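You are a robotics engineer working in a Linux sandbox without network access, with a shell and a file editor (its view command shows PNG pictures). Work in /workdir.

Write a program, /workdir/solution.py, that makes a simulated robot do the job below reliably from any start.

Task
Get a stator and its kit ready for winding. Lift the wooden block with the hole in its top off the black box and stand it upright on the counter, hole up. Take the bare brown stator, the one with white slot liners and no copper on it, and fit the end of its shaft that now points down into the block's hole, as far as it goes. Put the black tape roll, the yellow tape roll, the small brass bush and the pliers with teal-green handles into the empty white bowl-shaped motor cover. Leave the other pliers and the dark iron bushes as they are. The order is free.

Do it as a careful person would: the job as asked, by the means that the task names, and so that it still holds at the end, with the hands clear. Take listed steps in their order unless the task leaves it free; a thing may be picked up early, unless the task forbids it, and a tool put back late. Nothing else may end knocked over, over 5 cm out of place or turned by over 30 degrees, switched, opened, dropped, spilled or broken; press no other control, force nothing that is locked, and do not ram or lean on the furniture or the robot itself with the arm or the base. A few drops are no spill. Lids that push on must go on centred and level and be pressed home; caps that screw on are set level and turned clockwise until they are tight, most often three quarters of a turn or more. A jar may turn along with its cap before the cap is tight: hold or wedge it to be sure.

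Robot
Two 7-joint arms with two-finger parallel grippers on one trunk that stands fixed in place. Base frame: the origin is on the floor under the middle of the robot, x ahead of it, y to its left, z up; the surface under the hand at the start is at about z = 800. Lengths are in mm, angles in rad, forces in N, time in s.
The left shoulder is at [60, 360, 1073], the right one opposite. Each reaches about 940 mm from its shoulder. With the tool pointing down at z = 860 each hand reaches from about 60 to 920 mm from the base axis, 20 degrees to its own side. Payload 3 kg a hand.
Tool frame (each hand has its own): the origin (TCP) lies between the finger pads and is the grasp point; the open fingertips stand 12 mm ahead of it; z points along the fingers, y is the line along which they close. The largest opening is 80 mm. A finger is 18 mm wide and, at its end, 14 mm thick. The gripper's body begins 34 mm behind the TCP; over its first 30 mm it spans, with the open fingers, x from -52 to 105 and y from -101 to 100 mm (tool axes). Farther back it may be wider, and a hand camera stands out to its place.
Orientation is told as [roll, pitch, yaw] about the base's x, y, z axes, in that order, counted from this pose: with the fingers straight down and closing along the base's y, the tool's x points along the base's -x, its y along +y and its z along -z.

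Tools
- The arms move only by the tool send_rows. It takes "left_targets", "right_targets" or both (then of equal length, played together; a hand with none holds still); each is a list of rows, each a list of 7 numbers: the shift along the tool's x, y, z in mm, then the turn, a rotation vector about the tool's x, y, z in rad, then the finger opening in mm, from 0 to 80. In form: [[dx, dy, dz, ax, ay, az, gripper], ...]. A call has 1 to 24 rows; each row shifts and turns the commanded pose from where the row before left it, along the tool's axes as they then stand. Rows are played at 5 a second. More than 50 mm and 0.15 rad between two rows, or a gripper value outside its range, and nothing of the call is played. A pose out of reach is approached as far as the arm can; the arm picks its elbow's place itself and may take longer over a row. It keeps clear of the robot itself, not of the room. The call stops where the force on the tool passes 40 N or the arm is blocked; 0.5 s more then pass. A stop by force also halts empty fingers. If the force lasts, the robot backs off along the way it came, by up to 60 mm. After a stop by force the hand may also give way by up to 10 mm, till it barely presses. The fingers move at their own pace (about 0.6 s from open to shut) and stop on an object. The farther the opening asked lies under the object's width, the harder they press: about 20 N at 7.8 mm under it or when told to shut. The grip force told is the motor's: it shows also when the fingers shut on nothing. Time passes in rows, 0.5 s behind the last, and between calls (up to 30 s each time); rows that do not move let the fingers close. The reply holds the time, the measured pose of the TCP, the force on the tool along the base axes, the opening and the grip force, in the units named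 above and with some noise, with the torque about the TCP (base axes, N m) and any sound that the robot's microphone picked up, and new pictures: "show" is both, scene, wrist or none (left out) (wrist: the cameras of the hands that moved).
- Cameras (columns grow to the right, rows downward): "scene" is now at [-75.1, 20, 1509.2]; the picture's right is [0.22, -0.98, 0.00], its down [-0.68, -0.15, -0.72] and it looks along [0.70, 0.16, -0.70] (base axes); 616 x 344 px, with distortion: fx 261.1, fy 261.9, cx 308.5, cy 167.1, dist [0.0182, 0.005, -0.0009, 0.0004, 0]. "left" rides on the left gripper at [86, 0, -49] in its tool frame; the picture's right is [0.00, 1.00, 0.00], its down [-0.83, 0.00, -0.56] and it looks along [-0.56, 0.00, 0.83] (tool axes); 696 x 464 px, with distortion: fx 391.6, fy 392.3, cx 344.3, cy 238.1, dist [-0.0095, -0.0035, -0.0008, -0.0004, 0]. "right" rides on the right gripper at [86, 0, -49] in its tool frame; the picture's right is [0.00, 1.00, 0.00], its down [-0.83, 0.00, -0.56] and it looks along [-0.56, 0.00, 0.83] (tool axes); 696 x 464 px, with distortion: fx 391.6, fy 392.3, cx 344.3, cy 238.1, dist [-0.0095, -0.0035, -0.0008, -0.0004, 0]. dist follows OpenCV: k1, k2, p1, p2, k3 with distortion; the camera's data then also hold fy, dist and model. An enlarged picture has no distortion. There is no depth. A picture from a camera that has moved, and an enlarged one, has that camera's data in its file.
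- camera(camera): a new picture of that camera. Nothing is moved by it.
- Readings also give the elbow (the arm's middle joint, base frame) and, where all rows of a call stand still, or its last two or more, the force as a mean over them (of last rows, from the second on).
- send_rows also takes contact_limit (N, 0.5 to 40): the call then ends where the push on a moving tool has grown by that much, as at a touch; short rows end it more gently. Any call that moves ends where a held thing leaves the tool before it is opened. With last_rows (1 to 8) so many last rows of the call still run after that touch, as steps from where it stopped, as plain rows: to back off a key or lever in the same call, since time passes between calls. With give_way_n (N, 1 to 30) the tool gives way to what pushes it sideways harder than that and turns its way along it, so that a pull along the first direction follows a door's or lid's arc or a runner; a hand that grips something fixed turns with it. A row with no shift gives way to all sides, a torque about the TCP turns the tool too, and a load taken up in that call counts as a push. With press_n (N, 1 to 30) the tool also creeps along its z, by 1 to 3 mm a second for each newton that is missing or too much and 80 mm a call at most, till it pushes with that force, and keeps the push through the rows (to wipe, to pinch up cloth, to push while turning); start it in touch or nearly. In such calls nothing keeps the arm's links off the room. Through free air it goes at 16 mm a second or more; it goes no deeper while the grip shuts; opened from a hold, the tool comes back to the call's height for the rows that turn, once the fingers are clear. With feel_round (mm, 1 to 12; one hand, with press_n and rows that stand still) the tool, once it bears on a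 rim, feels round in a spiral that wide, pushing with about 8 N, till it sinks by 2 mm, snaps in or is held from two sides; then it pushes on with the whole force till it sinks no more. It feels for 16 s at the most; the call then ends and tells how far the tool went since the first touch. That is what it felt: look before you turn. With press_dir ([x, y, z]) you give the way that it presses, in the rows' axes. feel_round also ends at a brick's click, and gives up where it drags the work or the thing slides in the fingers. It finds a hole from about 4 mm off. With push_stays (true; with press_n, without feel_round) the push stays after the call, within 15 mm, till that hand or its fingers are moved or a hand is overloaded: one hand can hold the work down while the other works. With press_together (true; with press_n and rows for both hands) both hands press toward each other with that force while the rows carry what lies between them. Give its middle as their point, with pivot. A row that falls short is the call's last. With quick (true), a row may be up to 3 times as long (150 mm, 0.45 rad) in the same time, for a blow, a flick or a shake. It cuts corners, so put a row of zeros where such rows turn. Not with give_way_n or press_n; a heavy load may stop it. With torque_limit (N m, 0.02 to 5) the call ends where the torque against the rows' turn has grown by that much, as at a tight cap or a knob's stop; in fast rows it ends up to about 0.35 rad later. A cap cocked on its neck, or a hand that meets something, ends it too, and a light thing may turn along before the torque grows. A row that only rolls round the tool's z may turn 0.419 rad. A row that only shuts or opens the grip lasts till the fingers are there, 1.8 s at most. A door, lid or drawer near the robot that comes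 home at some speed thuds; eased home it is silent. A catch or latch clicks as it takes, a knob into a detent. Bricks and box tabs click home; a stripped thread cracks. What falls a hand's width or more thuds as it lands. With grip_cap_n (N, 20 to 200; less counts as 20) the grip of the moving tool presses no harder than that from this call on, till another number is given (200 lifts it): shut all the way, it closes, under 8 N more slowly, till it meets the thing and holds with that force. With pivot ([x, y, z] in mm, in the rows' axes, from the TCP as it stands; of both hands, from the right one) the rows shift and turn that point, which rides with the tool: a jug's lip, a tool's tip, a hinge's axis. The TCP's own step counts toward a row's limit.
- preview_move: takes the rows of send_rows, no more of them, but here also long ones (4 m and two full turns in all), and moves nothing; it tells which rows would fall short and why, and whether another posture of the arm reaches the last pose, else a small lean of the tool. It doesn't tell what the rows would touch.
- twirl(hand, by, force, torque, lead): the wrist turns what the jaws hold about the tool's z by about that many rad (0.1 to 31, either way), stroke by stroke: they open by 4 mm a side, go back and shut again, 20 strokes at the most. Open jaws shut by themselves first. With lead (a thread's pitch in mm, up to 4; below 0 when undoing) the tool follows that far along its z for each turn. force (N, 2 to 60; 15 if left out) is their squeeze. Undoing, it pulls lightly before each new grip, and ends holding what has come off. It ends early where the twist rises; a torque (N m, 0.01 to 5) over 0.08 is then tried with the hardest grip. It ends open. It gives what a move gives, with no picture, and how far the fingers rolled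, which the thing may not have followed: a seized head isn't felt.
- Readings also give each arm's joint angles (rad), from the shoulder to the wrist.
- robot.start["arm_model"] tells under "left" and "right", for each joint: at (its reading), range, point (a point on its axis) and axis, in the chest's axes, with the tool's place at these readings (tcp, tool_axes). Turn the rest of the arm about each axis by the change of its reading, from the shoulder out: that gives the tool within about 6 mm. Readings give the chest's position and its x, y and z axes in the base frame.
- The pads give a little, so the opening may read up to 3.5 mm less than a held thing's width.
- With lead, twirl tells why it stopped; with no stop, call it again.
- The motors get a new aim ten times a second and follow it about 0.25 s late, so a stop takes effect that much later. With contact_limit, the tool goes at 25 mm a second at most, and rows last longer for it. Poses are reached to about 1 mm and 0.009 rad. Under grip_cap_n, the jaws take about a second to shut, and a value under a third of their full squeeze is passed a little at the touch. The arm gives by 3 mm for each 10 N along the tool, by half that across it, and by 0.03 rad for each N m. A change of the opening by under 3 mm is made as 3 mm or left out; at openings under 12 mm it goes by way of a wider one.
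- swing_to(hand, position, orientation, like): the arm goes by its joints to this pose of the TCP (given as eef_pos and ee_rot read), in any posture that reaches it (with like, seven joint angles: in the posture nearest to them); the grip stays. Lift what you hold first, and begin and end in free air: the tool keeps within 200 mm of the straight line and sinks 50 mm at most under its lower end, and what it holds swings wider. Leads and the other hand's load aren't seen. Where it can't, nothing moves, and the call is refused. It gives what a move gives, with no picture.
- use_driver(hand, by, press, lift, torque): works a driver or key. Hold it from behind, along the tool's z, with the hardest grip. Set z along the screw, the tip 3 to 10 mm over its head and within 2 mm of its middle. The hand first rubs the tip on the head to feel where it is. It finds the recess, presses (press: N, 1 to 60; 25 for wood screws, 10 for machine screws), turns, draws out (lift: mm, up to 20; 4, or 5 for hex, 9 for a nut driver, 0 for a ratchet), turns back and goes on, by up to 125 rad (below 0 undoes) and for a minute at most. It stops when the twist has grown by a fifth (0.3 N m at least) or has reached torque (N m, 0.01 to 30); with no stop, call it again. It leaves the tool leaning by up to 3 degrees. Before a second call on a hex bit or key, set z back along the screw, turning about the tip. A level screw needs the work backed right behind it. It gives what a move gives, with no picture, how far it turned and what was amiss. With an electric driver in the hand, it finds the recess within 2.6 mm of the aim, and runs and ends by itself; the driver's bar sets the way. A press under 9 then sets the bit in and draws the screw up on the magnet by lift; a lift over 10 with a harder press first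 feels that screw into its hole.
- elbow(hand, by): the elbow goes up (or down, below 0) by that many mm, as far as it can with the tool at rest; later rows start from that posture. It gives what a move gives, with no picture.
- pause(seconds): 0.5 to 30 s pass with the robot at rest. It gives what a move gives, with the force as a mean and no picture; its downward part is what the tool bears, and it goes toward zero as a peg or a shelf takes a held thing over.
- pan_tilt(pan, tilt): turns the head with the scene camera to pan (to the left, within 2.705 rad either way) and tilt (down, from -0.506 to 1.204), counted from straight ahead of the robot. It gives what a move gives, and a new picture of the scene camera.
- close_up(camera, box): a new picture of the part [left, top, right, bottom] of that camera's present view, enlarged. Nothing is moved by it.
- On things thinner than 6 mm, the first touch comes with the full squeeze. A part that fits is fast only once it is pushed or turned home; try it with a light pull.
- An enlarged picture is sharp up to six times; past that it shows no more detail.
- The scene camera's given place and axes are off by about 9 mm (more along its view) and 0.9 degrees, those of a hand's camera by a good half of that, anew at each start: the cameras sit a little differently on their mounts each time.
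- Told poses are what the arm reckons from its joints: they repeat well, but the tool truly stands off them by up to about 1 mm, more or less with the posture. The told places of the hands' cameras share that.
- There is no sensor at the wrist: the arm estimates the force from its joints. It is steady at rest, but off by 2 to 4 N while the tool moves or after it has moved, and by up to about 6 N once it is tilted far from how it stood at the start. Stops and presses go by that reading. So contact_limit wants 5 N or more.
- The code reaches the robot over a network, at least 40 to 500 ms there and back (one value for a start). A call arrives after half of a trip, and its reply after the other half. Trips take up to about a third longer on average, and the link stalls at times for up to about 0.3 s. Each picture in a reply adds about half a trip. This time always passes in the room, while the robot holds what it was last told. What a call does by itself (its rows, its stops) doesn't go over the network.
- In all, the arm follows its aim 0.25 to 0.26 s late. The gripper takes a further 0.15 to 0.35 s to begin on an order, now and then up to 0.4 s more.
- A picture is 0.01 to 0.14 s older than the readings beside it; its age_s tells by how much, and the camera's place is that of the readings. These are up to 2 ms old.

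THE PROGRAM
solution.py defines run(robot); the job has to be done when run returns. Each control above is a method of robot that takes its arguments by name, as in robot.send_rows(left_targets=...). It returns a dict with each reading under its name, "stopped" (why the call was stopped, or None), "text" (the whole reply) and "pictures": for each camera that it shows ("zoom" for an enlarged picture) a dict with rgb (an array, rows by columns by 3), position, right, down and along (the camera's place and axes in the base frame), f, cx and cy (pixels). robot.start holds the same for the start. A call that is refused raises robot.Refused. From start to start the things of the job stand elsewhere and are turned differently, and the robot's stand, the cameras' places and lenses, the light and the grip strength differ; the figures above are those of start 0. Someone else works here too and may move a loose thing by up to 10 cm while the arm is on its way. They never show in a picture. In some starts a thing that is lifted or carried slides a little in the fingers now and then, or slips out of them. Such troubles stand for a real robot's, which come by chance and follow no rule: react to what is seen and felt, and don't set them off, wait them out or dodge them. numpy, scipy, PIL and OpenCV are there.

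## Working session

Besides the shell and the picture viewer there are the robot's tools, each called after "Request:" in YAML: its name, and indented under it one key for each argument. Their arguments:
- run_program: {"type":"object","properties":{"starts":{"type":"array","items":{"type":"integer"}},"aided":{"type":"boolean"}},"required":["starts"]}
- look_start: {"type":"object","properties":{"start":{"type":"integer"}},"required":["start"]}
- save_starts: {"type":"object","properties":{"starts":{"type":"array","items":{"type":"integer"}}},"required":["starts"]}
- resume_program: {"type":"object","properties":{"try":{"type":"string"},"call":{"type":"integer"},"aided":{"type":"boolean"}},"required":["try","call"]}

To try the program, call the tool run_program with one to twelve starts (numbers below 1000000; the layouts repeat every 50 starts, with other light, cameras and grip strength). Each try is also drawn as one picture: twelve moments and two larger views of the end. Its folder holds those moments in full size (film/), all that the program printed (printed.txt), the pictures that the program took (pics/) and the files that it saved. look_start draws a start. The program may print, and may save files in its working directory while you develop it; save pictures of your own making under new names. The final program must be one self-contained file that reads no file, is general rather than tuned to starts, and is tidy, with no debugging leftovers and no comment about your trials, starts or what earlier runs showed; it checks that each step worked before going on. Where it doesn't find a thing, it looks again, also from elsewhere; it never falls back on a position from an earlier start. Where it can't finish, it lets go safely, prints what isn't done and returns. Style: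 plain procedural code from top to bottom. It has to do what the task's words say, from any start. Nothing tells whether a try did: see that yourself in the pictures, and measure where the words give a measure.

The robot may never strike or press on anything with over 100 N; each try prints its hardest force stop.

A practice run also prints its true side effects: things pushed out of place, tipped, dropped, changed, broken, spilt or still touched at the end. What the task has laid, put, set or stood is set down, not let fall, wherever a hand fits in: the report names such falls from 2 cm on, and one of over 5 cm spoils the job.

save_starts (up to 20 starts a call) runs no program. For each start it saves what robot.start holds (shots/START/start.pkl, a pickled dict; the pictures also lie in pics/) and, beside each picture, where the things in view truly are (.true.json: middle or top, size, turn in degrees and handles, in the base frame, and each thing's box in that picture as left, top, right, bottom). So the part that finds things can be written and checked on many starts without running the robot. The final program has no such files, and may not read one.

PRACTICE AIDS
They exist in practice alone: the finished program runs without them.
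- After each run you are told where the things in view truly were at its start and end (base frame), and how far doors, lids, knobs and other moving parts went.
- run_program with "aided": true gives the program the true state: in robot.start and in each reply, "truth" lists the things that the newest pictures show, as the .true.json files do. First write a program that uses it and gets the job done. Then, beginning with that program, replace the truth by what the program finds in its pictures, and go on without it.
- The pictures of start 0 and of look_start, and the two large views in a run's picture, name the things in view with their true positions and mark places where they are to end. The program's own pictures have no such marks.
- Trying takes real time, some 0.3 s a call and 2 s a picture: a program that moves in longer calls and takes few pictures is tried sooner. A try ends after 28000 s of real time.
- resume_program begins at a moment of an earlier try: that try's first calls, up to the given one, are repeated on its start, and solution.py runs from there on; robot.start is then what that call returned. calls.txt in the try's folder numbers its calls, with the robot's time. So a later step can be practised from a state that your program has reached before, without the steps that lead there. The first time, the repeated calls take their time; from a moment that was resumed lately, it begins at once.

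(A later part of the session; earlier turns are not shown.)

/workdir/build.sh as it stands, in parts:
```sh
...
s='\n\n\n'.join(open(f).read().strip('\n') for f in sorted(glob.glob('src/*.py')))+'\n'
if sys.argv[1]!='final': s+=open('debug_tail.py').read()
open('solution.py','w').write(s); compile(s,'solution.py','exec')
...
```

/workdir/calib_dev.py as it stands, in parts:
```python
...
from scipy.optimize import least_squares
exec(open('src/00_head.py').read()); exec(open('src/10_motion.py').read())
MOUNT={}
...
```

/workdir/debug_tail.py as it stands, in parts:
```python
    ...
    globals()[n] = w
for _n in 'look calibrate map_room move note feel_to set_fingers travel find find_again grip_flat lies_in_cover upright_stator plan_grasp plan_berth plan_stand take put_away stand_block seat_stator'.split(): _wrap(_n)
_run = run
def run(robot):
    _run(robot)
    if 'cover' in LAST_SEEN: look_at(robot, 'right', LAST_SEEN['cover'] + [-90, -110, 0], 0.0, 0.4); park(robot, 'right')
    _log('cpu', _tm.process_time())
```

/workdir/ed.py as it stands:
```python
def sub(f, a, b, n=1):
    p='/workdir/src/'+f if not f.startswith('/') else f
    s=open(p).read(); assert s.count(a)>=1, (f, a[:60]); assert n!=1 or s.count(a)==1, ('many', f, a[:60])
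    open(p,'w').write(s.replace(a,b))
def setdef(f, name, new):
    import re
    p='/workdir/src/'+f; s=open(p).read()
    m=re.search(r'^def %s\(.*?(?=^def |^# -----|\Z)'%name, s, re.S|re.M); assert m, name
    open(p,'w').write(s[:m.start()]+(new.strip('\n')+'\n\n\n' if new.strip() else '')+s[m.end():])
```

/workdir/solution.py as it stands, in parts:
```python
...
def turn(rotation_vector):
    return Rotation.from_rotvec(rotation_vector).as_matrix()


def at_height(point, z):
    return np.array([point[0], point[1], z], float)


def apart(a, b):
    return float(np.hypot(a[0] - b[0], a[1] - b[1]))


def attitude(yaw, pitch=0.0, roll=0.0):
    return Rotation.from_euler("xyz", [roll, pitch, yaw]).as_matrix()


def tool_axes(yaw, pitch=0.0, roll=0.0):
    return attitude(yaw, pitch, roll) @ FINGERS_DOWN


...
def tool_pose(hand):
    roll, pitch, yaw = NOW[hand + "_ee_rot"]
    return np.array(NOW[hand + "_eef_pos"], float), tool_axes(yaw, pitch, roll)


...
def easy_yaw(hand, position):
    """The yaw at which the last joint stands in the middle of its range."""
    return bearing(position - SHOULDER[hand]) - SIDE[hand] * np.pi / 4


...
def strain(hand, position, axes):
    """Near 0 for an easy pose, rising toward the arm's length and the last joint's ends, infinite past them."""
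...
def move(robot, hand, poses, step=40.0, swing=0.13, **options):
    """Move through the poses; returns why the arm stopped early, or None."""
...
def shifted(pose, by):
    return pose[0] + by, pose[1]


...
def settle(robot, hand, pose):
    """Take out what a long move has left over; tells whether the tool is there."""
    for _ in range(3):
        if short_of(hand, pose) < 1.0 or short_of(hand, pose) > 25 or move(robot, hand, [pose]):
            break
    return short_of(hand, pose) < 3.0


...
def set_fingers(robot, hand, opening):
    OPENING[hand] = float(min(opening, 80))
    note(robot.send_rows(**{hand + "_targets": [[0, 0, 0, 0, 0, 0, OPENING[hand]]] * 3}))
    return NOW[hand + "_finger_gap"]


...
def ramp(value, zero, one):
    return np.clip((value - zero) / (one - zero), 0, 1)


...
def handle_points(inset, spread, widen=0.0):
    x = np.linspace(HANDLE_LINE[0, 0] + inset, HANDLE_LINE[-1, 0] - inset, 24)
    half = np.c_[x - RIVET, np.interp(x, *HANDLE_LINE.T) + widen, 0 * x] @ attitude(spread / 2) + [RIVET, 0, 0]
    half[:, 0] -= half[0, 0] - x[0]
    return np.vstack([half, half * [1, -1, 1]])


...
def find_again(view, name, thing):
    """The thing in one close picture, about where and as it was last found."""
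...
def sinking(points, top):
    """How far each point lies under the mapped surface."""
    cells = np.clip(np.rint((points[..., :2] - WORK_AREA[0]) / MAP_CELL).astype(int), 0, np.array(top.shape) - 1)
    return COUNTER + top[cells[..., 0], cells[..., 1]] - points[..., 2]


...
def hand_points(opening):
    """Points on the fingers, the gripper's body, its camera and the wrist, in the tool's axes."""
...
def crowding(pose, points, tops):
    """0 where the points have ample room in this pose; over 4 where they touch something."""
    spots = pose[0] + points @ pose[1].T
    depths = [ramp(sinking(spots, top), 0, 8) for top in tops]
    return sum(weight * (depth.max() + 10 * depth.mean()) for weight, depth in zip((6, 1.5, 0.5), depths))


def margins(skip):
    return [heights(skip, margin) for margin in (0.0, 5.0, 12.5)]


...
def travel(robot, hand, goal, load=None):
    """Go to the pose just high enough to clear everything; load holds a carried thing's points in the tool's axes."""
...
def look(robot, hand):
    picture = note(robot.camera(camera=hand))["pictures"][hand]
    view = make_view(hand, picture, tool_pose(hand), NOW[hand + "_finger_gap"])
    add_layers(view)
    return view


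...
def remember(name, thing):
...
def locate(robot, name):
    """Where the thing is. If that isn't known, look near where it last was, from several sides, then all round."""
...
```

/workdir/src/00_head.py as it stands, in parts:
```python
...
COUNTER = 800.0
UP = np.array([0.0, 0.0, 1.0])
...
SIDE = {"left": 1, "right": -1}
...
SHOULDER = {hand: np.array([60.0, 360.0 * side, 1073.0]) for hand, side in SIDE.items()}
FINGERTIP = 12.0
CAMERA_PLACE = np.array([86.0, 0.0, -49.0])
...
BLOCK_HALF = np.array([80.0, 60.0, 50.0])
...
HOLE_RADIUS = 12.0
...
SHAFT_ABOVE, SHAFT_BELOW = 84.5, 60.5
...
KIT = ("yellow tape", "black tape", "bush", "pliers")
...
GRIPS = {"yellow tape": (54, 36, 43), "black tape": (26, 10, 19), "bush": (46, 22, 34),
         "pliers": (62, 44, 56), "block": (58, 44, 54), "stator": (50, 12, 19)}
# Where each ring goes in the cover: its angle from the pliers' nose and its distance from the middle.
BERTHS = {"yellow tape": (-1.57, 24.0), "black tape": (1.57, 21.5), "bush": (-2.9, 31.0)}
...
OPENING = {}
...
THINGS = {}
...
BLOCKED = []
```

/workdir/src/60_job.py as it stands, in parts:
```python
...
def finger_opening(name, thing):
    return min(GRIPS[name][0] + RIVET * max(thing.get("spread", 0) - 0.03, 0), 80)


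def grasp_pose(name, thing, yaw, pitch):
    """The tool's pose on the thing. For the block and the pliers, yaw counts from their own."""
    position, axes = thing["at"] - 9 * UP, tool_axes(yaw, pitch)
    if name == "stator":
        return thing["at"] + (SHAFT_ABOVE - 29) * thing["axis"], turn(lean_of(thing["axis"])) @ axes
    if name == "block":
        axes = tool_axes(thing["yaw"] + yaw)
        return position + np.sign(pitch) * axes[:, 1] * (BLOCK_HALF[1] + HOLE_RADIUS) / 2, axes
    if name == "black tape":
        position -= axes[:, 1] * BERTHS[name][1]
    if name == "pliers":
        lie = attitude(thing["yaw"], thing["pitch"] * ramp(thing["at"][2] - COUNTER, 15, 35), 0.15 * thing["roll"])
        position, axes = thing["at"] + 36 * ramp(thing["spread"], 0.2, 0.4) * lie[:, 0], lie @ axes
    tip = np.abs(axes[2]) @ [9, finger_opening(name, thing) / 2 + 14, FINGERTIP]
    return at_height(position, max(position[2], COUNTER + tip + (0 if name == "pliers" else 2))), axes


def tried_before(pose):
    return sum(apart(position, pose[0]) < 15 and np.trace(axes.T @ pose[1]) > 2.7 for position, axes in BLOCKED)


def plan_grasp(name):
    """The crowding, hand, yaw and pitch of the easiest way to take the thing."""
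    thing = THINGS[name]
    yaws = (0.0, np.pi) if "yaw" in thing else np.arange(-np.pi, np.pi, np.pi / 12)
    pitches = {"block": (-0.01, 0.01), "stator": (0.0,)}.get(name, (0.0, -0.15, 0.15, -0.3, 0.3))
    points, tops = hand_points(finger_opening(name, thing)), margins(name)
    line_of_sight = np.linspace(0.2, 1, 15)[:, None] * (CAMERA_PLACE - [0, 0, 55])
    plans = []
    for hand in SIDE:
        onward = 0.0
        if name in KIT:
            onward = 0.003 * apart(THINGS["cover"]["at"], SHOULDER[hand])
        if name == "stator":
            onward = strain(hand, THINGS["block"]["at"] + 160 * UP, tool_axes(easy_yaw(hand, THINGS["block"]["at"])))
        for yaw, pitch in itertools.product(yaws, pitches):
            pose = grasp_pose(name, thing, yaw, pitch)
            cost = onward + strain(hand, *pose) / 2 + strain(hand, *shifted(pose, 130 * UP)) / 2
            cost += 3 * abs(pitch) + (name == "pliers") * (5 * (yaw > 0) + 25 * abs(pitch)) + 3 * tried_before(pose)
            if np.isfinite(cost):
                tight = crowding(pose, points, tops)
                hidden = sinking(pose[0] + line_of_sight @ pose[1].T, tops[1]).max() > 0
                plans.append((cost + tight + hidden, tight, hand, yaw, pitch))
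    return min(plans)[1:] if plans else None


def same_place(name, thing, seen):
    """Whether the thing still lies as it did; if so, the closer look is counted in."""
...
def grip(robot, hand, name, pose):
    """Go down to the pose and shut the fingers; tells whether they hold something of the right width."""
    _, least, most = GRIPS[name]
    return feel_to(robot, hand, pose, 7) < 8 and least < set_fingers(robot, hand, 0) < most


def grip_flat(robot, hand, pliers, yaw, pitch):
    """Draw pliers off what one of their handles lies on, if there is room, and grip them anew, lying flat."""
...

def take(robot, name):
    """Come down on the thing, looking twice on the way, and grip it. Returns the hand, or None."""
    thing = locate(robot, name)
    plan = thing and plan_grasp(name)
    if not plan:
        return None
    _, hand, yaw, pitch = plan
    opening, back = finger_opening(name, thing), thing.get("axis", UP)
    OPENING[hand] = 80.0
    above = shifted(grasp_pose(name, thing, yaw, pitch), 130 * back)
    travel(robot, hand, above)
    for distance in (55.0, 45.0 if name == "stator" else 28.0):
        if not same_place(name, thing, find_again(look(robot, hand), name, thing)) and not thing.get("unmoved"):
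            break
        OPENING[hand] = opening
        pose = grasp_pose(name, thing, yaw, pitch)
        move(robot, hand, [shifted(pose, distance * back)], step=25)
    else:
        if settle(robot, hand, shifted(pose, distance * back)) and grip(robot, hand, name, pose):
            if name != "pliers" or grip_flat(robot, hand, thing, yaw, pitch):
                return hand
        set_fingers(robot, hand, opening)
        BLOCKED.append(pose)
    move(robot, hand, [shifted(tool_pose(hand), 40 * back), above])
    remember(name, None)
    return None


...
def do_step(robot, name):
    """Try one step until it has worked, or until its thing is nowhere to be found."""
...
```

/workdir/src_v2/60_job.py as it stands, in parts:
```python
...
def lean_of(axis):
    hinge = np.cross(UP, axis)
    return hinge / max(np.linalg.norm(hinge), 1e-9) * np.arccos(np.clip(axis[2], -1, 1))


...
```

```bash
cd /workdir && cp -r src src_v3 && cat ed.py && python3 - <<'P'
from ed import *
import re
f='src/60_job.py'
s=open(f).read()
# drop finger_opening and grip_flat
s=re.sub(r'def finger_opening.*?\n\n\n','',s,count=1,flags=re.S)
s=re.sub(r'def grip_flat.*?\n\n\n','',s,count=1,flags=re.S)
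open(f,'w').write(s)
setdef(f,'grasp_pose','''def grasp_pose(name, thing, yaw, pitch, side):
    """The tool's pose on the thing. For the block and the pliers, yaw counts from their own, and side
    tells which wall of the hole or which handle is taken."""
    position, axes = thing["at"] - 9 * UP, tool_axes(yaw, pitch)
    if name == "stator":
        return thing["at"] + (SHAFT_ABOVE - 29) * thing["axis"], turn(lean_of(thing["axis"])) @ axes
    if name == "block":
        axes = tool_axes(thing["yaw"] + yaw)
        return position + side * axes[:, 1] * (BLOCK_HALF[1] + HOLE_RADIUS) / 2, axes
    if name == "black tape":
        position -= axes[:, 1] * BERTHS[name][1]
    if name == "pliers":
        handle = handle_points(0, thing["spread"])[9] * [1, side, 1]
        position = thing["at"] + attitude(thing["yaw"], thing["pitch"], thing["roll"]) @ handle
        slope = thing["pitch"] * ramp(position[2] - COUNTER, 15, 35)
        axes = attitude(thing["yaw"] - side * thing["spread"] / 2, slope) @ axes
    tip = np.abs(axes[2]) @ [9, GRIPS[name][0] / 2 + 14, FINGERTIP]
    return at_height(position, max(position[2], COUNTER + tip + (0 if name == "pliers" else 2))), axes
''')
setdef(f,'plan_grasp','''def plan_grasp(name):
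    """The crowding, hand, yaw, pitch and side of the easiest way to take the thing."""
    thing = THINGS[name]
    yaws, sides = ((0.0, np.pi), (-1, 1)) if "yaw" in thing else (np.arange(-np.pi, np.pi, np.pi / 12), (0,))
    pitches = (0.0, -0.15, 0.15, -0.3, 0.3) if name in KIT else (0.0,)
    points, tops = hand_points(GRIPS[name][0]), margins(name)
    line_of_sight = np.linspace(0.2, 1, 15)[:, None] * (CAMERA_PLACE - [0, 0, 55])
    plans = []
    for hand in SIDE:
        onward = 0.0
        if name in KIT:
            onward = 0.003 * apart(THINGS["cover"]["at"], SHOULDER[hand])
        if name == "stator":
            onward = strain(hand, THINGS["block"]["at"] + 160 * UP, tool_axes(easy_yaw(hand, THINGS["block"]["at"])))
        for yaw, pitch, side in itertools.product(yaws, pitches, sides):
            pose = grasp_pose(name, thing, yaw, pitch, side)
            cost = onward + strain(hand, *pose) / 2 + strain(hand, *shifted(pose, 130 * UP)) / 2
            cost += 3 * abs(pitch) + 3 * tried_before(pose)
            if name == "pliers":
                cost += 5 * (yaw > 0) + 25 * abs(pitch) + 20 * side * thing["roll"]
            if np.isfinite(cost):
                tight = crowding(pose, points, tops)
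                hidden = sinking(pose[0] + line_of_sight @ pose[1].T, tops[1]).max() > 0
                plans.append((cost + tight + hidden, tight, hand, yaw, pitch, side))
    return min(plans)[1:] if plans else None
''')
setdef(f,'take','''def take(robot, name):
    """Come down on the thing, looking twice on the way, and grip it. Returns the hand, or None."""
    thing = locate(robot, name)
    plan = thing and plan_grasp(name)
    if not plan:
        return None
    _, hand, *way = plan
    back = thing.get("axis", UP)
    OPENING[hand] = 80.0
    above = shifted(grasp_pose(name, thing, *way), 130 * back)
    travel(robot, hand, above)
    for distance in (55.0, 45.0 if name == "stator" else 28.0):
        if not same_place(name, thing, find_again(look(robot, hand), name, thing)) and not thing.get("unmoved"):
            break
        OPENING[hand] = GRIPS[name][0]
        pose = grasp_pose(name, thing, *way)
        move(robot, hand, [shifted(pose, distance * back)], step=25)
    else:
        if settle(robot, hand, shifted(pose, distance * back)) and grip(robot, hand, name, pose):
            return hand
        set_fingers(robot, hand, GRIPS[name][0])
        BLOCKED.append(pose)
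    move(robot, hand, [shifted(tool_pose(hand), 40 * back), above])
    remember(name, None)
    return None
''')
sub('src/00_head.py','"pliers": (62, 44, 56)','"pliers": (22, 7, 16)')
s=open('debug_tail.py').read()
s=s.replace('find_again grip_flat','find_again')
s=s.replace("_run = run\n","_run = run\nimport os as _os\n_ONLY = None\nif _ONLY:\n    _do = do_step\n    def do_step(robot, name): return name in _ONLY and _do(robot, name)\n")
open('debug_tail.py','w').write(s)
P
cat > only.sh <<'E'
#!/bin/bash
# debug build with only some steps
cd /workdir && ./build.sh && sed -i "s/^_ONLY = None/_ONLY = $1/" solution.py
E
chmod +x only.sh; ./only.sh "['pliers']"; grep -n "finger_opening\|_ONLY" solution.py
```

```text
def sub(f, a, b, n=1):
    p='/workdir/src/'+f if not f.startswith('/') else f
    s=open(p).read(); assert s.count(a)>=1, (f, a[:60]); assert n!=1 or s.count(a)==1, ('many', f, a[:60])
    open(p,'w').write(s.replace(a,b))
def setdef(f, name, new):
    import re
    p='/workdir/src/'+f; s=open(p).read()
    m=re.search(r'^def %s\(.*?(?=^def |^# -----|\Z)'%name, s, re.S|re.M); assert m, name
    open(p,'w').write(s[:m.start()]+(new.strip('\n')+'\n\n\n' if new.strip() else '')+s[m.end():])
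832:    tip = np.abs(axes[2]) @ [9, finger_opening(name, thing) / 2 + 14, FINGERTIP]
845:    points, tops = hand_points(finger_opening(name, thing)), margins(name)
892:    opening, back = finger_opening(name, thing), thing.get("axis", UP)Traceback (most recent call last):
  File "<stdin>", line 9, in <module>
  File "/workdir/ed.py", line 7, in setdef
    p='/workdir/src/'+f; s=open(p).read()
                           ~~~~^^^
FileNotFoundError: [Errno 2] No such file or directory: '/workdir/src/src/60_job.py'
```

Request:
run_program:
  starts: [1,3,5,7,21,8]
  aided: true

```text
start 1: the program crashed; ended at 0 s after 0 calls; force stops 0; side effects: none; picture: runs/013_start1/film.png
truly, at the start (base frame, mm): wooden stator stand middle [660.0, -230.0, 905.0], turned -90.0 degrees; bare stator middle [442.0, 90.0, 866.0], turned -82.0 degrees; stator stand hole top [660.0, -230.0, 924.0], turned -90.0 degrees; insulating tape roll middle [557.0, 331.0, 809.0], turned -90.0 degrees; spare cover top [690.0, 70.0, 807.0], turned -90.0 degrees; yellow tape roll middle [540.0, 210.0, 809.0], turned -90.0 degrees; brass shaft bush middle [584.0, 101.0, 807.0], turned 174.0 degrees; teal nose pliers middle [500.0, 365.0, 808.0], turned -5.0 degrees; black ballast box middle [660.0, -230.0, 827.0], turned -90.0 degrees; brown fan motor shaft middle [849.0, -135.0, 895.0], turned to 0.0 degrees (shut 0.0, open 360.0); bottle cap middle [497.0, 647.0, 1093.0], turned -30.0 degrees; yellow screwdriver middle [485.0, 273.0, 812.0], turned 85.0 degrees; spare motor cover middle [690.0, 70.0, 833.0], turned -90.0 degrees; gold fan motor shaft middle [685.0, 302.0, 879.0], turned to 0.0 degrees (shut 0.0, open 360.0); teal nose pliers handle middle [483.0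, 388.0, 816.0], turned to 1.0 degrees (shut 0.0, open 34.0); brown fan motor middle [849.0, -135.0, 842.0], turned -90.0 degrees
truly, at the end (base frame, mm): wooden stator stand middle [660.0, -230.0, 905.0], turned -90.0 degrees; bare stator middle [442.0, 90.0, 866.0], turned -82.0 degrees; stator stand hole top [660.0, -230.0, 924.0], turned -90.0 degrees; insulating tape roll middle [557.0, 331.0, 809.0], turned -90.0 degrees; spare cover top [690.0, 70.0, 807.0], turned -90.0 degrees; yellow tape roll middle [540.0, 210.0, 809.0], turned -90.0 degrees; brass shaft bush middle [584.0, 101.0, 807.0], turned 174.0 degrees; teal nose pliers middle [500.0, 365.0, 808.0], turned -5.0 degrees; black ballast box middle [660.0, -230.0, 827.0], turned -90.0 degrees; brown fan motor shaft middle [849.0, -135.0, 895.0], turned to 0.0 degrees (shut 0.0, open 360.0); bottle cap middle [497.0, 647.0, 1093.0], turned -30.0 degrees; yellow screwdriver middle [485.0, 273.0, 812.0], turned 85.0 degrees; spare motor cover middle [690.0, 70.0, 833.0], turned -90.0 degrees; gold fan motor shaft middle [685.0, 302.0, 879.0], turned to 0.0 degrees (shut 0.0, open 360.0); teal nose pliers handle middle [483.0, 388.0, 816.0], turned to 1.0 degrees (shut 0.0, open 34.0); brown fan motor middle [849.0, -135.0, 842.0], turned -90.0 degrees
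truly, parts that move: brown fan motor shaft turns from 0 (shut) to 360 (open) degrees: 0 at the start, 0 to 0 on the way, 0 at the end; gold fan motor shaft turns from 0 (shut) to 360 (open) degrees: 0 at the start, 0 to 0 on the way, 0 at the end; teal nose pliers handle turns from 0 (shut) to 34 (open) degrees: 1 at the start, 1 to 1 on the way, 1 at the end
Traceback (most recent call last):
  File "solution.py", line 1229, in <module>
    for _n in 'look calibrate map_room move note feel_to set_fingers travel find find_again grip_flat lies_in_cover upright_stator plan_grasp plan_berth plan_stand take put_away stand_block seat_stator'.split(): _wrap(_n)
                                                                                                                                                                                                                    ~~~~~^^^^
  File "solution.py", line 1205, in _wrap
    g = globals()[n]
        ~~~~~~~~~^^^
KeyError: 'grip_flat'

start 3: the program crashed; ended at 0 s after 0 calls; force stops 0; side effects: none; picture: runs/013_start3/film.png
truly, at the start (base frame, mm): wooden stator stand middle [560.0, -230.0, 905.0], turned -90.0 degrees; bare stator middle [342.0, 90.0, 866.0], turned -82.0 degrees; stator stand hole top [560.0, -230.0, 924.0], turned -90.0 degrees; insulating tape roll middle [457.0, 331.0, 809.0], turned -90.0 degrees; spare cover top [590.0, 70.0, 807.0], turned -90.0 degrees; yellow tape roll middle [474.0, 102.0, 809.0], turned 79.0 degrees; brass shaft bush middle [502.0, -95.0, 807.0], turned 39.0 degrees; teal nose pliers middle [400.0, 365.0, 808.0], turned -5.0 degrees; gold fan motor shaft middle [585.0, 302.0, 879.0], turned to 0.0 degrees (shut 0.0, open 360.0); black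 ballast box middle [560.0, -230.0, 827.0], turned -90.0 degrees; brown fan motor shaft middle [749.0, -135.0, 895.0], turned to 0.0 degrees (shut 0.0, open 360.0); slate fan motor shaft middle [568.0, 505.0, 920.0], turned to 0.0 degrees (shut 0.0, open 360.0); bottle cap middle [397.0, 647.0, 1093.0], turned -30.0 degrees; gold fan motor middle [585.0, 302.0, 833.0], turned -70.0 degrees; brown fan motor middle [749.0, -135.0, 842.0], turned -90.0 degrees; teal nose pliers handle middle [383.0, 388.0, 816.0], turned to 1.0 degrees (shut 0.0, open 34.0)
truly, at the end (base frame, mm): wooden stator stand middle [560.0, -230.0, 905.0], turned -90.0 degrees; bare stator middle [342.0, 90.0, 866.0], turned -82.0 degrees; stator stand hole top [560.0, -230.0, 924.0], turned -90.0 degrees; insulating tape roll middle [457.0, 331.0, 809.0], turned -90.0 degrees; spare cover top [590.0, 70.0, 807.0], turned -90.0 degrees; yellow tape roll middle [474.0, 102.0, 809.0], turned 79.0 degrees; brass shaft bush middle [502.0, -95.0, 807.0], turned 39.0 degrees; teal nose pliers middle [400.0, 365.0, 808.0], turned -5.0 degrees; gold fan motor shaft middle [585.0, 302.0, 879.0], turned to 0.0 degrees (shut 0.0, open 360.0); black ballast box middle [560.0, -230.0, 827.0], turned -90.0 degrees; brown fan motor shaft middle [749.0, -135.0, 895.0], turned to 0.0 degrees (shut 0.0, open 360.0); slate fan motor shaft middle [568.0, 505.0, 920.0], turned to 0.0 degrees (shut 0.0, open 360.0); bottle cap middle [397.0, 647.0, 1093.0], turned -30.0 degrees; gold fan motor middle [585.0, 302.0, 833.0], turned -70.0 degrees; brown fan motor middle [749.0, -135.0, 842.0], turned -90.0 degrees; teal nose pliers handle middle [383.0, 388.0, 816.0], turned to 1.0 degrees (shut 0.0, open 34.0)
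truly, parts that move: gold fan motor shaft turns from 0 (shut) to 360 (open) degrees: 0 at the start, 0 to 0 on the way, 0 at the end; brown fan motor shaft turns from 0 (shut) to 360 (open) degrees: 0 at the start, 0 to 0 on the way, 0 at the end; slate fan motor shaft turns from 0 (shut) to 360 (open) degrees: 0 at the start, 0 to 0 on the way, 0 at the end; teal nose pliers handle turns from 0 (shut) to 34 (open) degrees: 1 at the start, 1 to 1 on the way, 1 at the end
Traceback (most recent call last):
  File "solution.py", line 1229, in <module>
    for _n in 'look calibrate map_room move note feel_to set_fingers travel find find_again grip_flat lies_in_cover upright_stator plan_grasp plan_berth plan_stand take put_away stand_block seat_stator'.split(): _wrap(_n)
                                                                                                                                                                                                                    ~~~~~^^^^
  File "solution.py", line 1205, in _wrap
    g = globals()[n]
        ~~~~~~~~~^^^
KeyError: 'grip_flat'

start 5: the program crashed; ended at 0 s after 0 calls; force stops 0; side effects: none; picture: runs/013_start5/film.png
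truly, at the start (base frame, mm): wooden stator stand middle [610.0, -230.0, 905.0], turned -90.0 degrees; bare stator middle [392.0, 90.0, 866.0], turned -82.0 degrees; stator stand hole top [610.0, -230.0, 924.0], turned -90.0 degrees; insulating tape roll middle [507.0, 331.0, 809.0], turned -90.0 degrees; spare cover top [640.0, 70.0, 807.0], turned -90.0 degrees; yellow tape roll middle [518.0, 129.0, 809.0], turned -14.0 degrees; brass shaft bush middle [523.0, 3.0, 807.0], turned -151.0 degrees; teal nose pliers middle [450.0, 365.0, 808.0], turned -5.0 degrees; gold fan motor shaft middle [635.0, 302.0, 879.0], turned to 0.0 degrees (shut 0.0, open 360.0); black ballast box middle [610.0, -230.0, 827.0], turned -90.0 degrees; brown fan motor shaft middle [799.0, -135.0, 895.0], turned to 0.0 degrees (shut 0.0, open 360.0); slate fan motor shaft middle [618.0, 505.0, 920.0], turned to 0.0 degrees (shut 0.0, open 360.0); gold fan motor middle [635.0, 302.0, 833.0], turned -70.0 degrees; bottle cap middle [447.0, 647.0, 1093.0], turned -30.0 degrees; brown fan motor middle [799.0, -135.0, 842.0], turned -90.0 degrees; teal nose pliers handle middle [433.0, 388.0, 816.0], turned to 1.0 degrees (shut 0.0, open 34.0)
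truly, at the end (base frame, mm): wooden stator stand middle [610.0, -230.0, 905.0], turned -90.0 degrees; bare stator middle [392.0, 90.0, 866.0], turned -82.0 degrees; stator stand hole top [610.0, -230.0, 924.0], turned -90.0 degrees; insulating tape roll middle [507.0, 331.0, 809.0], turned -90.0 degrees; spare cover top [640.0, 70.0, 807.0], turned -90.0 degrees; yellow tape roll middle [518.0, 129.0, 809.0], turned -14.0 degrees; brass shaft bush middle [523.0, 3.0, 807.0], turned -151.0 degrees; teal nose pliers middle [450.0, 365.0, 808.0], turned -5.0 degrees; gold fan motor shaft middle [635.0, 302.0, 879.0], turned to 0.0 degrees (shut 0.0, open 360.0); black ballast box middle [610.0, -230.0, 827.0], turned -90.0 degrees; brown fan motor shaft middle [799.0, -135.0, 895.0], turned to 0.0 degrees (shut 0.0, open 360.0); slate fan motor shaft middle [618.0, 505.0, 920.0], turned to 0.0 degrees (shut 0.0, open 360.0); gold fan motor middle [635.0, 302.0, 833.0], turned -70.0 degrees; bottle cap middle [447.0, 647.0, 1093.0], turned -30.0 degrees; brown fan motor middle [799.0, -135.0, 842.0], turned -90.0 degrees; teal nose pliers handle middle [433.0, 388.0, 816.0], turned to 1.0 degrees (shut 0.0, open 34.0)
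truly, parts that move: gold fan motor shaft turns from 0 (shut) to 360 (open) degrees: 0 at the start, 0 to 0 on the way, 0 at the end; brown fan motor shaft turns from 0 (shut) to 360 (open) degrees: 0 at the start, 0 to 0 on the way, 0 at the end; slate fan motor shaft turns from 0 (shut) to 360 (open) degrees: 0 at the start, 0 to 0 on the way, 0 at the end; teal nose pliers handle turns from 0 (shut) to 34 (open) degrees: 1 at the start, 1 to 1 on the way, 1 at the end
Traceback (most recent call last):
  File "solution.py", line 1229, in <module>
    for _n in 'look calibrate map_room move note feel_to set_fingers travel find find_again grip_flat lies_in_cover upright_stator plan_grasp plan_berth plan_stand take put_away stand_block seat_stator'.split(): _wrap(_n)
                                                                                                                                                                                                                    ~~~~~^^^^
  File "solution.py", line 1205, in _wrap
    g = globals()[n]
        ~~~~~~~~~^^^
KeyError: 'grip_flat'

start 7: the program crashed; ended at 0 s after 0 calls; force stops 0; side effects: none; picture: runs/013_start7/film.png
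truly, at the start (base frame, mm): wooden stator stand middle [610.0, -230.0, 905.0], turned -90.0 degrees; bare stator middle [392.0, 90.0, 866.0], turned -82.0 degrees; stator stand hole top [610.0, -230.0, 924.0], turned -90.0 degrees; insulating tape roll middle [507.0, 331.0, 809.0], turned -90.0 degrees; spare cover top [640.0, 70.0, 807.0], turned -90.0 degrees; yellow tape roll middle [490.0, 210.0, 809.0], turned -90.0 degrees; brass shaft bush middle [530.0, 83.0, 807.0], turned 33.0 degrees; teal nose pliers middle [450.0, 365.0, 808.0], turned -5.0 degrees; gold fan motor shaft middle [635.0, 302.0, 879.0], turned to 0.0 degrees (shut 0.0, open 360.0); slate fan motor shaft middle [618.0, 505.0, 920.0], turned to 0.0 degrees (shut 0.0, open 360.0); gold fan motor middle [635.0, 302.0, 833.0], turned -70.0 degrees; black ballast box middle [610.0, -230.0, 827.0], turned -90.0 degrees; bottle cap middle [447.0, 647.0, 1093.0], turned -30.0 degrees; wound stator middle [802.0, 342.0, 879.0], turned -80.0 degrees; wound stator middle [806.0, 151.0, 879.0], turned -80.0 degrees; brown fan motor shaft middle [799.0, -135.0, 895.0], turned to 0.0 degrees (shut 0.0, open 360.0)
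truly, at the end (base frame, mm): wooden stator stand middle [610.0, -230.0, 905.0], turned -90.0 degrees; bare stator middle [392.0, 90.0, 866.0], turned -82.0 degrees; stator stand hole top [610.0, -230.0, 924.0], turned -90.0 degrees; insulating tape roll middle [507.0, 331.0, 809.0], turned -90.0 degrees; spare cover top [640.0, 70.0, 807.0], turned -90.0 degrees; yellow tape roll middle [490.0, 210.0, 809.0], turned -90.0 degrees; brass shaft bush middle [530.0, 83.0, 807.0], turned 33.0 degrees; teal nose pliers middle [450.0, 365.0, 808.0], turned -5.0 degrees; gold fan motor shaft middle [635.0, 302.0, 879.0], turned to 0.0 degrees (shut 0.0, open 360.0); slate fan motor shaft middle [618.0, 505.0, 920.0], turned to 0.0 degrees (shut 0.0, open 360.0); gold fan motor middle [635.0, 302.0, 833.0], turned -70.0 degrees; black ballast box middle [610.0, -230.0, 827.0], turned -90.0 degrees; bottle cap middle [447.0, 647.0, 1093.0], turned -30.0 degrees; wound stator middle [802.0, 342.0, 879.0], turned -80.0 degrees; wound stator middle [806.0, 151.0, 879.0], turned -80.0 degrees; brown fan motor shaft middle [799.0, -135.0, 895.0], turned to 0.0 degrees (shut 0.0, open 360.0)
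truly, parts that move: gold fan motor shaft turns from 0 (shut) to 360 (open) degrees: 0 at the start, 0 to 0 on the way, 0 at the end; slate fan motor shaft turns from 0 (shut) to 360 (open) degrees: 0 at the start, 0 to 0 on the way, 0 at the end; brown fan motor shaft turns from 0 (shut) to 360 (open) degrees: 0 at the start, 0 to 0 on the way, 0 at the end
Traceback (most recent call last):
  File "solution.py", line 1229, in <module>
    for _n in 'look calibrate map_room move note feel_to set_fingers travel find find_again grip_flat lies_in_cover upright_stator plan_grasp plan_berth plan_stand take put_away stand_block seat_stator'.split(): _wrap(_n)
                                                                                                                                                                                                                    ~~~~~^^^^
  File "solution.py", line 1205, in _wrap
    g = globals()[n]
        ~~~~~~~~~^^^
KeyError: 'grip_flat'

start 21: the program crashed; ended at 0 s after 0 calls; force stops 0; side effects: none; picture: runs/013_start21/film.png
truly, at the start (base frame, mm): wooden stator stand middle [610.0, -230.0, 905.0], turned -90.0 degrees; bare stator middle [392.0, 91.0, 866.0], turned -82.0 degrees; stator stand hole top [610.0, -230.0, 924.0], turned -90.0 degrees; insulating tape roll middle [507.0, 331.0, 809.0], turned -90.0 degrees; spare cover top [640.0, 70.0, 807.0], turned -90.0 degrees; yellow tape roll middle [335.0, 376.0, 809.0], turned -88.0 degrees; brass shaft bush middle [535.0, -85.0, 807.0], turned 124.0 degrees; teal nose pliers middle [450.0, 365.0, 808.0], turned -5.0 degrees; black ballast box middle [610.0, -230.0, 827.0], turned -90.0 degrees; brown fan motor shaft middle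 [799.0, -135.0, 895.0], turned to 0.0 degrees (shut 0.0, open 360.0); bottle cap middle [447.0, 647.0, 1093.0], turned -30.0 degrees; gold fan motor shaft middle [635.0, 302.0, 879.0], turned to 0.0 degrees (shut 0.0, open 360.0); slate fan motor shaft middle [618.0, 505.0, 920.0], turned to 0.0 degrees (shut 0.0, open 360.0); spare motor cover middle [640.0, 70.0, 833.0], turned -90.0 degrees; brown fan motor middle [799.0, -135.0, 842.0], turned -90.0 degrees; gold fan motor middle [635.0, 302.0, 833.0], turned -70.0 degrees
truly, at the end (base frame, mm): wooden stator stand middle [610.0, -230.0, 905.0], turned -90.0 degrees; bare stator middle [392.0, 91.0, 866.0], turned -82.0 degrees; stator stand hole top [610.0, -230.0, 924.0], turned -90.0 degrees; insulating tape roll middle [507.0, 331.0, 809.0], turned -90.0 degrees; spare cover top [640.0, 70.0, 807.0], turned -90.0 degrees; yellow tape roll middle [335.0, 376.0, 809.0], turned -88.0 degrees; brass shaft bush middle [535.0, -85.0, 807.0], turned 124.0 degrees; teal nose pliers middle [450.0, 365.0, 808.0], turned -5.0 degrees; black ballast box middle [610.0, -230.0, 827.0], turned -90.0 degrees; brown fan motor shaft middle [799.0, -135.0, 895.0], turned to 0.0 degrees (shut 0.0, open 360.0); bottle cap middle [447.0, 647.0, 1093.0], turned -30.0 degrees; gold fan motor shaft middle [635.0, 302.0, 879.0], turned to 0.0 degrees (shut 0.0, open 360.0); slate fan motor shaft middle [618.0, 505.0, 920.0], turned to 0.0 degrees (shut 0.0, open 360.0); spare motor cover middle [640.0, 70.0, 833.0], turned -90.0 degrees; brown fan motor middle [799.0, -135.0, 842.0], turned -90.0 degrees; gold fan motor middle [635.0, 302.0, 833.0], turned -70.0 degrees
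truly, parts that move: brown fan motor shaft turns from 0 (shut) to 360 (open) degrees: 0 at the start, 0 to 0 on the way, 0 at the end; gold fan motor shaft turns from 0 (shut) to 360 (open) degrees: 0 at the start, 0 to 0 on the way, 0 at the end; slate fan motor shaft turns from 0 (shut) to 360 (open) degrees: 0 at the start, 0 to 0 on the way, 0 at the end
Traceback (most recent call last):
  File "solution.py", line 1229, in <module>
    for _n in 'look calibrate map_room move note feel_to set_fingers travel find find_again grip_flat lies_in_cover upright_stator plan_grasp plan_berth plan_stand take put_away stand_block seat_stator'.split(): _wrap(_n)
                                                                                                                                                                                                                    ~~~~~^^^^
  File "solution.py", line 1205, in _wrap
    g = globals()[n]
        ~~~~~~~~~^^^
KeyError: 'grip_flat'

start 8: the program crashed; ended at 0 s after 0 calls; force stops 0; side effects: none; picture: runs/013_start8/film.png
truly, at the start (base frame, mm): wooden stator stand middle [810.0, -230.0, 905.0], turned -90.0 degrees; bare stator middle [592.0, 90.0, 866.0], turned -82.0 degrees; stator stand hole top [810.0, -230.0, 924.0], turned -90.0 degrees; insulating tape roll middle [707.0, 331.0, 809.0], turned -90.0 degrees; spare cover top [840.0, 70.0, 807.0], turned -90.0 degrees; yellow tape roll middle [690.0, 210.0, 809.0], turned -90.0 degrees; brass shaft bush middle [636.0, -68.0, 807.0], turned 81.0 degrees; teal nose pliers middle [650.0, 365.0, 808.0], turned -5.0 degrees; yellow screwdriver middle [635.0, 273.0, 812.0], turned 85.0 degrees; teal nose pliers handle middle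 [633.0, 388.0, 816.0], turned to 1.0 degrees (shut 0.0, open 34.0); red nose pliers middle [655.0, 395.0, 805.0], turned -15.0 degrees; gold fan motor shaft middle [835.0, 302.0, 879.0], turned to 0.0 degrees (shut 0.0, open 360.0); red nose pliers handle middle [646.0, 419.0, 805.0], turned to 2.0 degrees (shut 0.0, open 34.0); bottle cap middle [647.0, 647.0, 1093.0], turned -30.0 degrees; gold fan motor middle [835.0, 302.0, 833.0], turned -70.0 degrees; pink combination pliers middle [628.0, 506.0, 807.0], turned -19.0 degrees
truly, at the end (base frame, mm): wooden stator stand middle [810.0, -230.0, 905.0], turned -90.0 degrees; bare stator middle [592.0, 90.0, 866.0], turned -82.0 degrees; stator stand hole top [810.0, -230.0, 924.0], turned -90.0 degrees; insulating tape roll middle [707.0, 331.0, 809.0], turned -90.0 degrees; spare cover top [840.0, 70.0, 807.0], turned -90.0 degrees; yellow tape roll middle [690.0, 210.0, 809.0], turned -90.0 degrees; brass shaft bush middle [636.0, -68.0, 807.0], turned 81.0 degrees; teal nose pliers middle [650.0, 365.0, 808.0], turned -5.0 degrees; yellow screwdriver middle [635.0, 273.0, 812.0], turned 85.0 degrees; teal nose pliers handle middle [633.0, 388.0, 816.0], turned to 1.0 degrees (shut 0.0, open 34.0); red nose pliers middle [655.0, 395.0, 805.0], turned -15.0 degrees; gold fan motor shaft middle [835.0, 302.0, 879.0], turned to 0.0 degrees (shut 0.0, open 360.0); red nose pliers handle middle [646.0, 419.0, 805.0], turned to 2.0 degrees (shut 0.0, open 34.0); bottle cap middle [647.0, 647.0, 1093.0], turned -30.0 degrees; gold fan motor middle [835.0, 302.0, 833.0], turned -70.0 degrees; pink combination pliers middle [628.0, 506.0, 807.0], turned -19.0 degrees
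truly, parts that move: teal nose pliers handle turns from 0 (shut) to 34 (open) degrees: 1 at the start, 1 to 1 on the way, 1 at the end; gold fan motor shaft turns from 0 (shut) to 360 (open) degrees: 0 at the start, 0 to 0 on the way, 0 at the end; red nose pliers handle turns from 0 (shut) to 34 (open) degrees: 2 at the start, 2 to 2 on the way, 2 at the end
Traceback (most recent call last):
  File "solution.py", line 1229, in <module>
    for _n in 'look calibrate map_room move note feel_to set_fingers travel find find_again grip_flat lies_in_cover upright_stator plan_grasp plan_berth plan_stand take put_away stand_block seat_stator'.split(): _wrap(_n)
                                                                                                                                                                                                                    ~~~~~^^^^
  File "solution.py", line 1205, in _wrap
    g = globals()[n]
        ~~~~~~~~~^^^
KeyError: 'grip_flat'
```

```bash
cd /workdir && python3 - <<'P'
from ed import *
f='60_job.py'
setdef(f,'grasp_pose','''def grasp_pose(name, thing, yaw, pitch, side):
    """The tool's pose on the thing. For the block and the pliers, yaw counts from their own, and side
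    tells which wall of the hole or which handle is taken."""
    position, axes = thing["at"] - 9 * UP, tool_axes(yaw, pitch)
    if name == "stator":
        return thing["at"] + (SHAFT_ABOVE - 29) * thing["axis"], turn(lean_of(thing["axis"])) @ axes
    if name == "block":
        axes = tool_axes(thing["yaw"] + yaw)
        return position + side * axes[:, 1] * (BLOCK_HALF[1] + HOLE_RADIUS) / 2, axes
    if name == "black tape":
        position -= axes[:, 1] * BERTHS[name][1]
    if name == "pliers":
        handle = handle_points(0, thing["spread"])[9] * [1, side, 1]
        position = thing["at"] + attitude(thing["yaw"], thing["pitch"], thing["roll"]) @ handle
        slope = thing["pitch"] * ramp(position[2] - COUNTER, 15, 35)
        axes = attitude(thing["yaw"] - side * thing["spread"] / 2, slope) @ axes
    tip = np.abs(axes[2]) @ [9, GRIPS[name][0] / 2 + 14, FINGERTIP]
    return at_height(position, max(position[2], COUNTER + tip + (0 if name == "pliers" else 2))), axes
''')
setdef(f,'plan_grasp','''def plan_grasp(name):
    """The crowding, hand, yaw, pitch and side of the easiest way to take the thing."""
    thing = THINGS[name]
    yaws, sides = ((0.0, np.pi), (-1, 1)) if "yaw" in thing else (np.arange(-np.pi, np.pi, np.pi / 12), (0,))
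    pitches = (0.0, -0.15, 0.15, -0.3, 0.3) if name in KIT else (0.0,)
    points, tops = hand_points(GRIPS[name][0]), margins(name)
    line_of_sight = np.linspace(0.2, 1, 15)[:, None] * (CAMERA_PLACE - [0, 0, 55])
    plans = []
    for hand in SIDE:
        onward = 0.0
        if name in KIT:
            onward = 0.003 * apart(THINGS["cover"]["at"], SHOULDER[hand])
        if name == "stator":
            onward = strain(hand, THINGS["block"]["at"] + 160 * UP, tool_axes(easy_yaw(hand, THINGS["block"]["at"])))
        for yaw, pitch, side in itertools.product(yaws, pitches, sides):
            pose = grasp_pose(name, thing, yaw, pitch, side)
            cost = onward + strain(hand, *pose) / 2 + strain(hand, *shifted(pose, 130 * UP)) / 2
            cost += 3 * abs(pitch) + 3 * tried_before(pose)
            if name == "pliers":
                cost += 5 * (yaw > 0) + 25 * abs(pitch) + 20 * side * thing["roll"]
            if np.isfinite(cost):
                tight = crowding(pose, points, tops)
                hidden = sinking(pose[0] + line_of_sight @ pose[1].T, tops[1]).max() > 0
                plans.append((cost + tight + hidden, tight, hand, yaw, pitch, side))
    return min(plans)[1:] if plans else None
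''')
setdef(f,'take','''def take(robot, name):
    """Come down on the thing, looking twice on the way, and grip it. Returns the hand, or None."""
    thing = locate(robot, name)
    plan = thing and plan_grasp(name)
    if not plan:
        return None
    _, hand, *way = plan
    back = thing.get("axis", UP)
    OPENING[hand] = 80.0
    above = shifted(grasp_pose(name, thing, *way), 130 * back)
    travel(robot, hand, above)
    for distance in (55.0, 45.0 if name == "stator" else 28.0):
        if not same_place(name, thing, find_again(look(robot, hand), name, thing)) and not thing.get("unmoved"):
            break
        OPENING[hand] = GRIPS[name][0]
        pose = grasp_pose(name, thing, *way)
        move(robot, hand, [shifted(pose, distance * back)], step=25)
    else:
        if settle(robot, hand, shifted(pose, distance * back)) and grip(robot, hand, name, pose):
            return hand
        set_fingers(robot, hand, GRIPS[name][0])
        BLOCKED.append(pose)
    move(robot, hand, [shifted(tool_pose(hand), 40 * back), above])
    remember(name, None)
    return None
''')
sub('00_head.py','"pliers": (62, 44, 56)','"pliers": (22, 7, 16)')
s=open('debug_tail.py').read()
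s=s.replace('find_again grip_flat','find_again')
s=s.replace("_run = run\n","_run = run\n_ONLY = None\nif _ONLY:\n    _do = do_step\n    def do_step(robot, name): return name in _ONLY and _do(robot, name)\n")
open('debug_tail.py','w').write(s)
P
cat >> build.sh <<'E'
mkdir -p /tmp/chk && cd /tmp/chk && python3 -c "import runpy; runpy.run_path('/workdir/solution.py'); print('build ok')"; python3 -m pyflakes /workdir/solution.py 2>/dev/null | head
E
./only.sh "['pliers']"; grep -n "finger_opening\|_ONLY" solution.py
```

```text
build ok
1235:_ONLY = ['pliers']
1236:if _ONLY:
1238:    def do_step(robot, name): return name in _ONLY and _do(robot, name)
```

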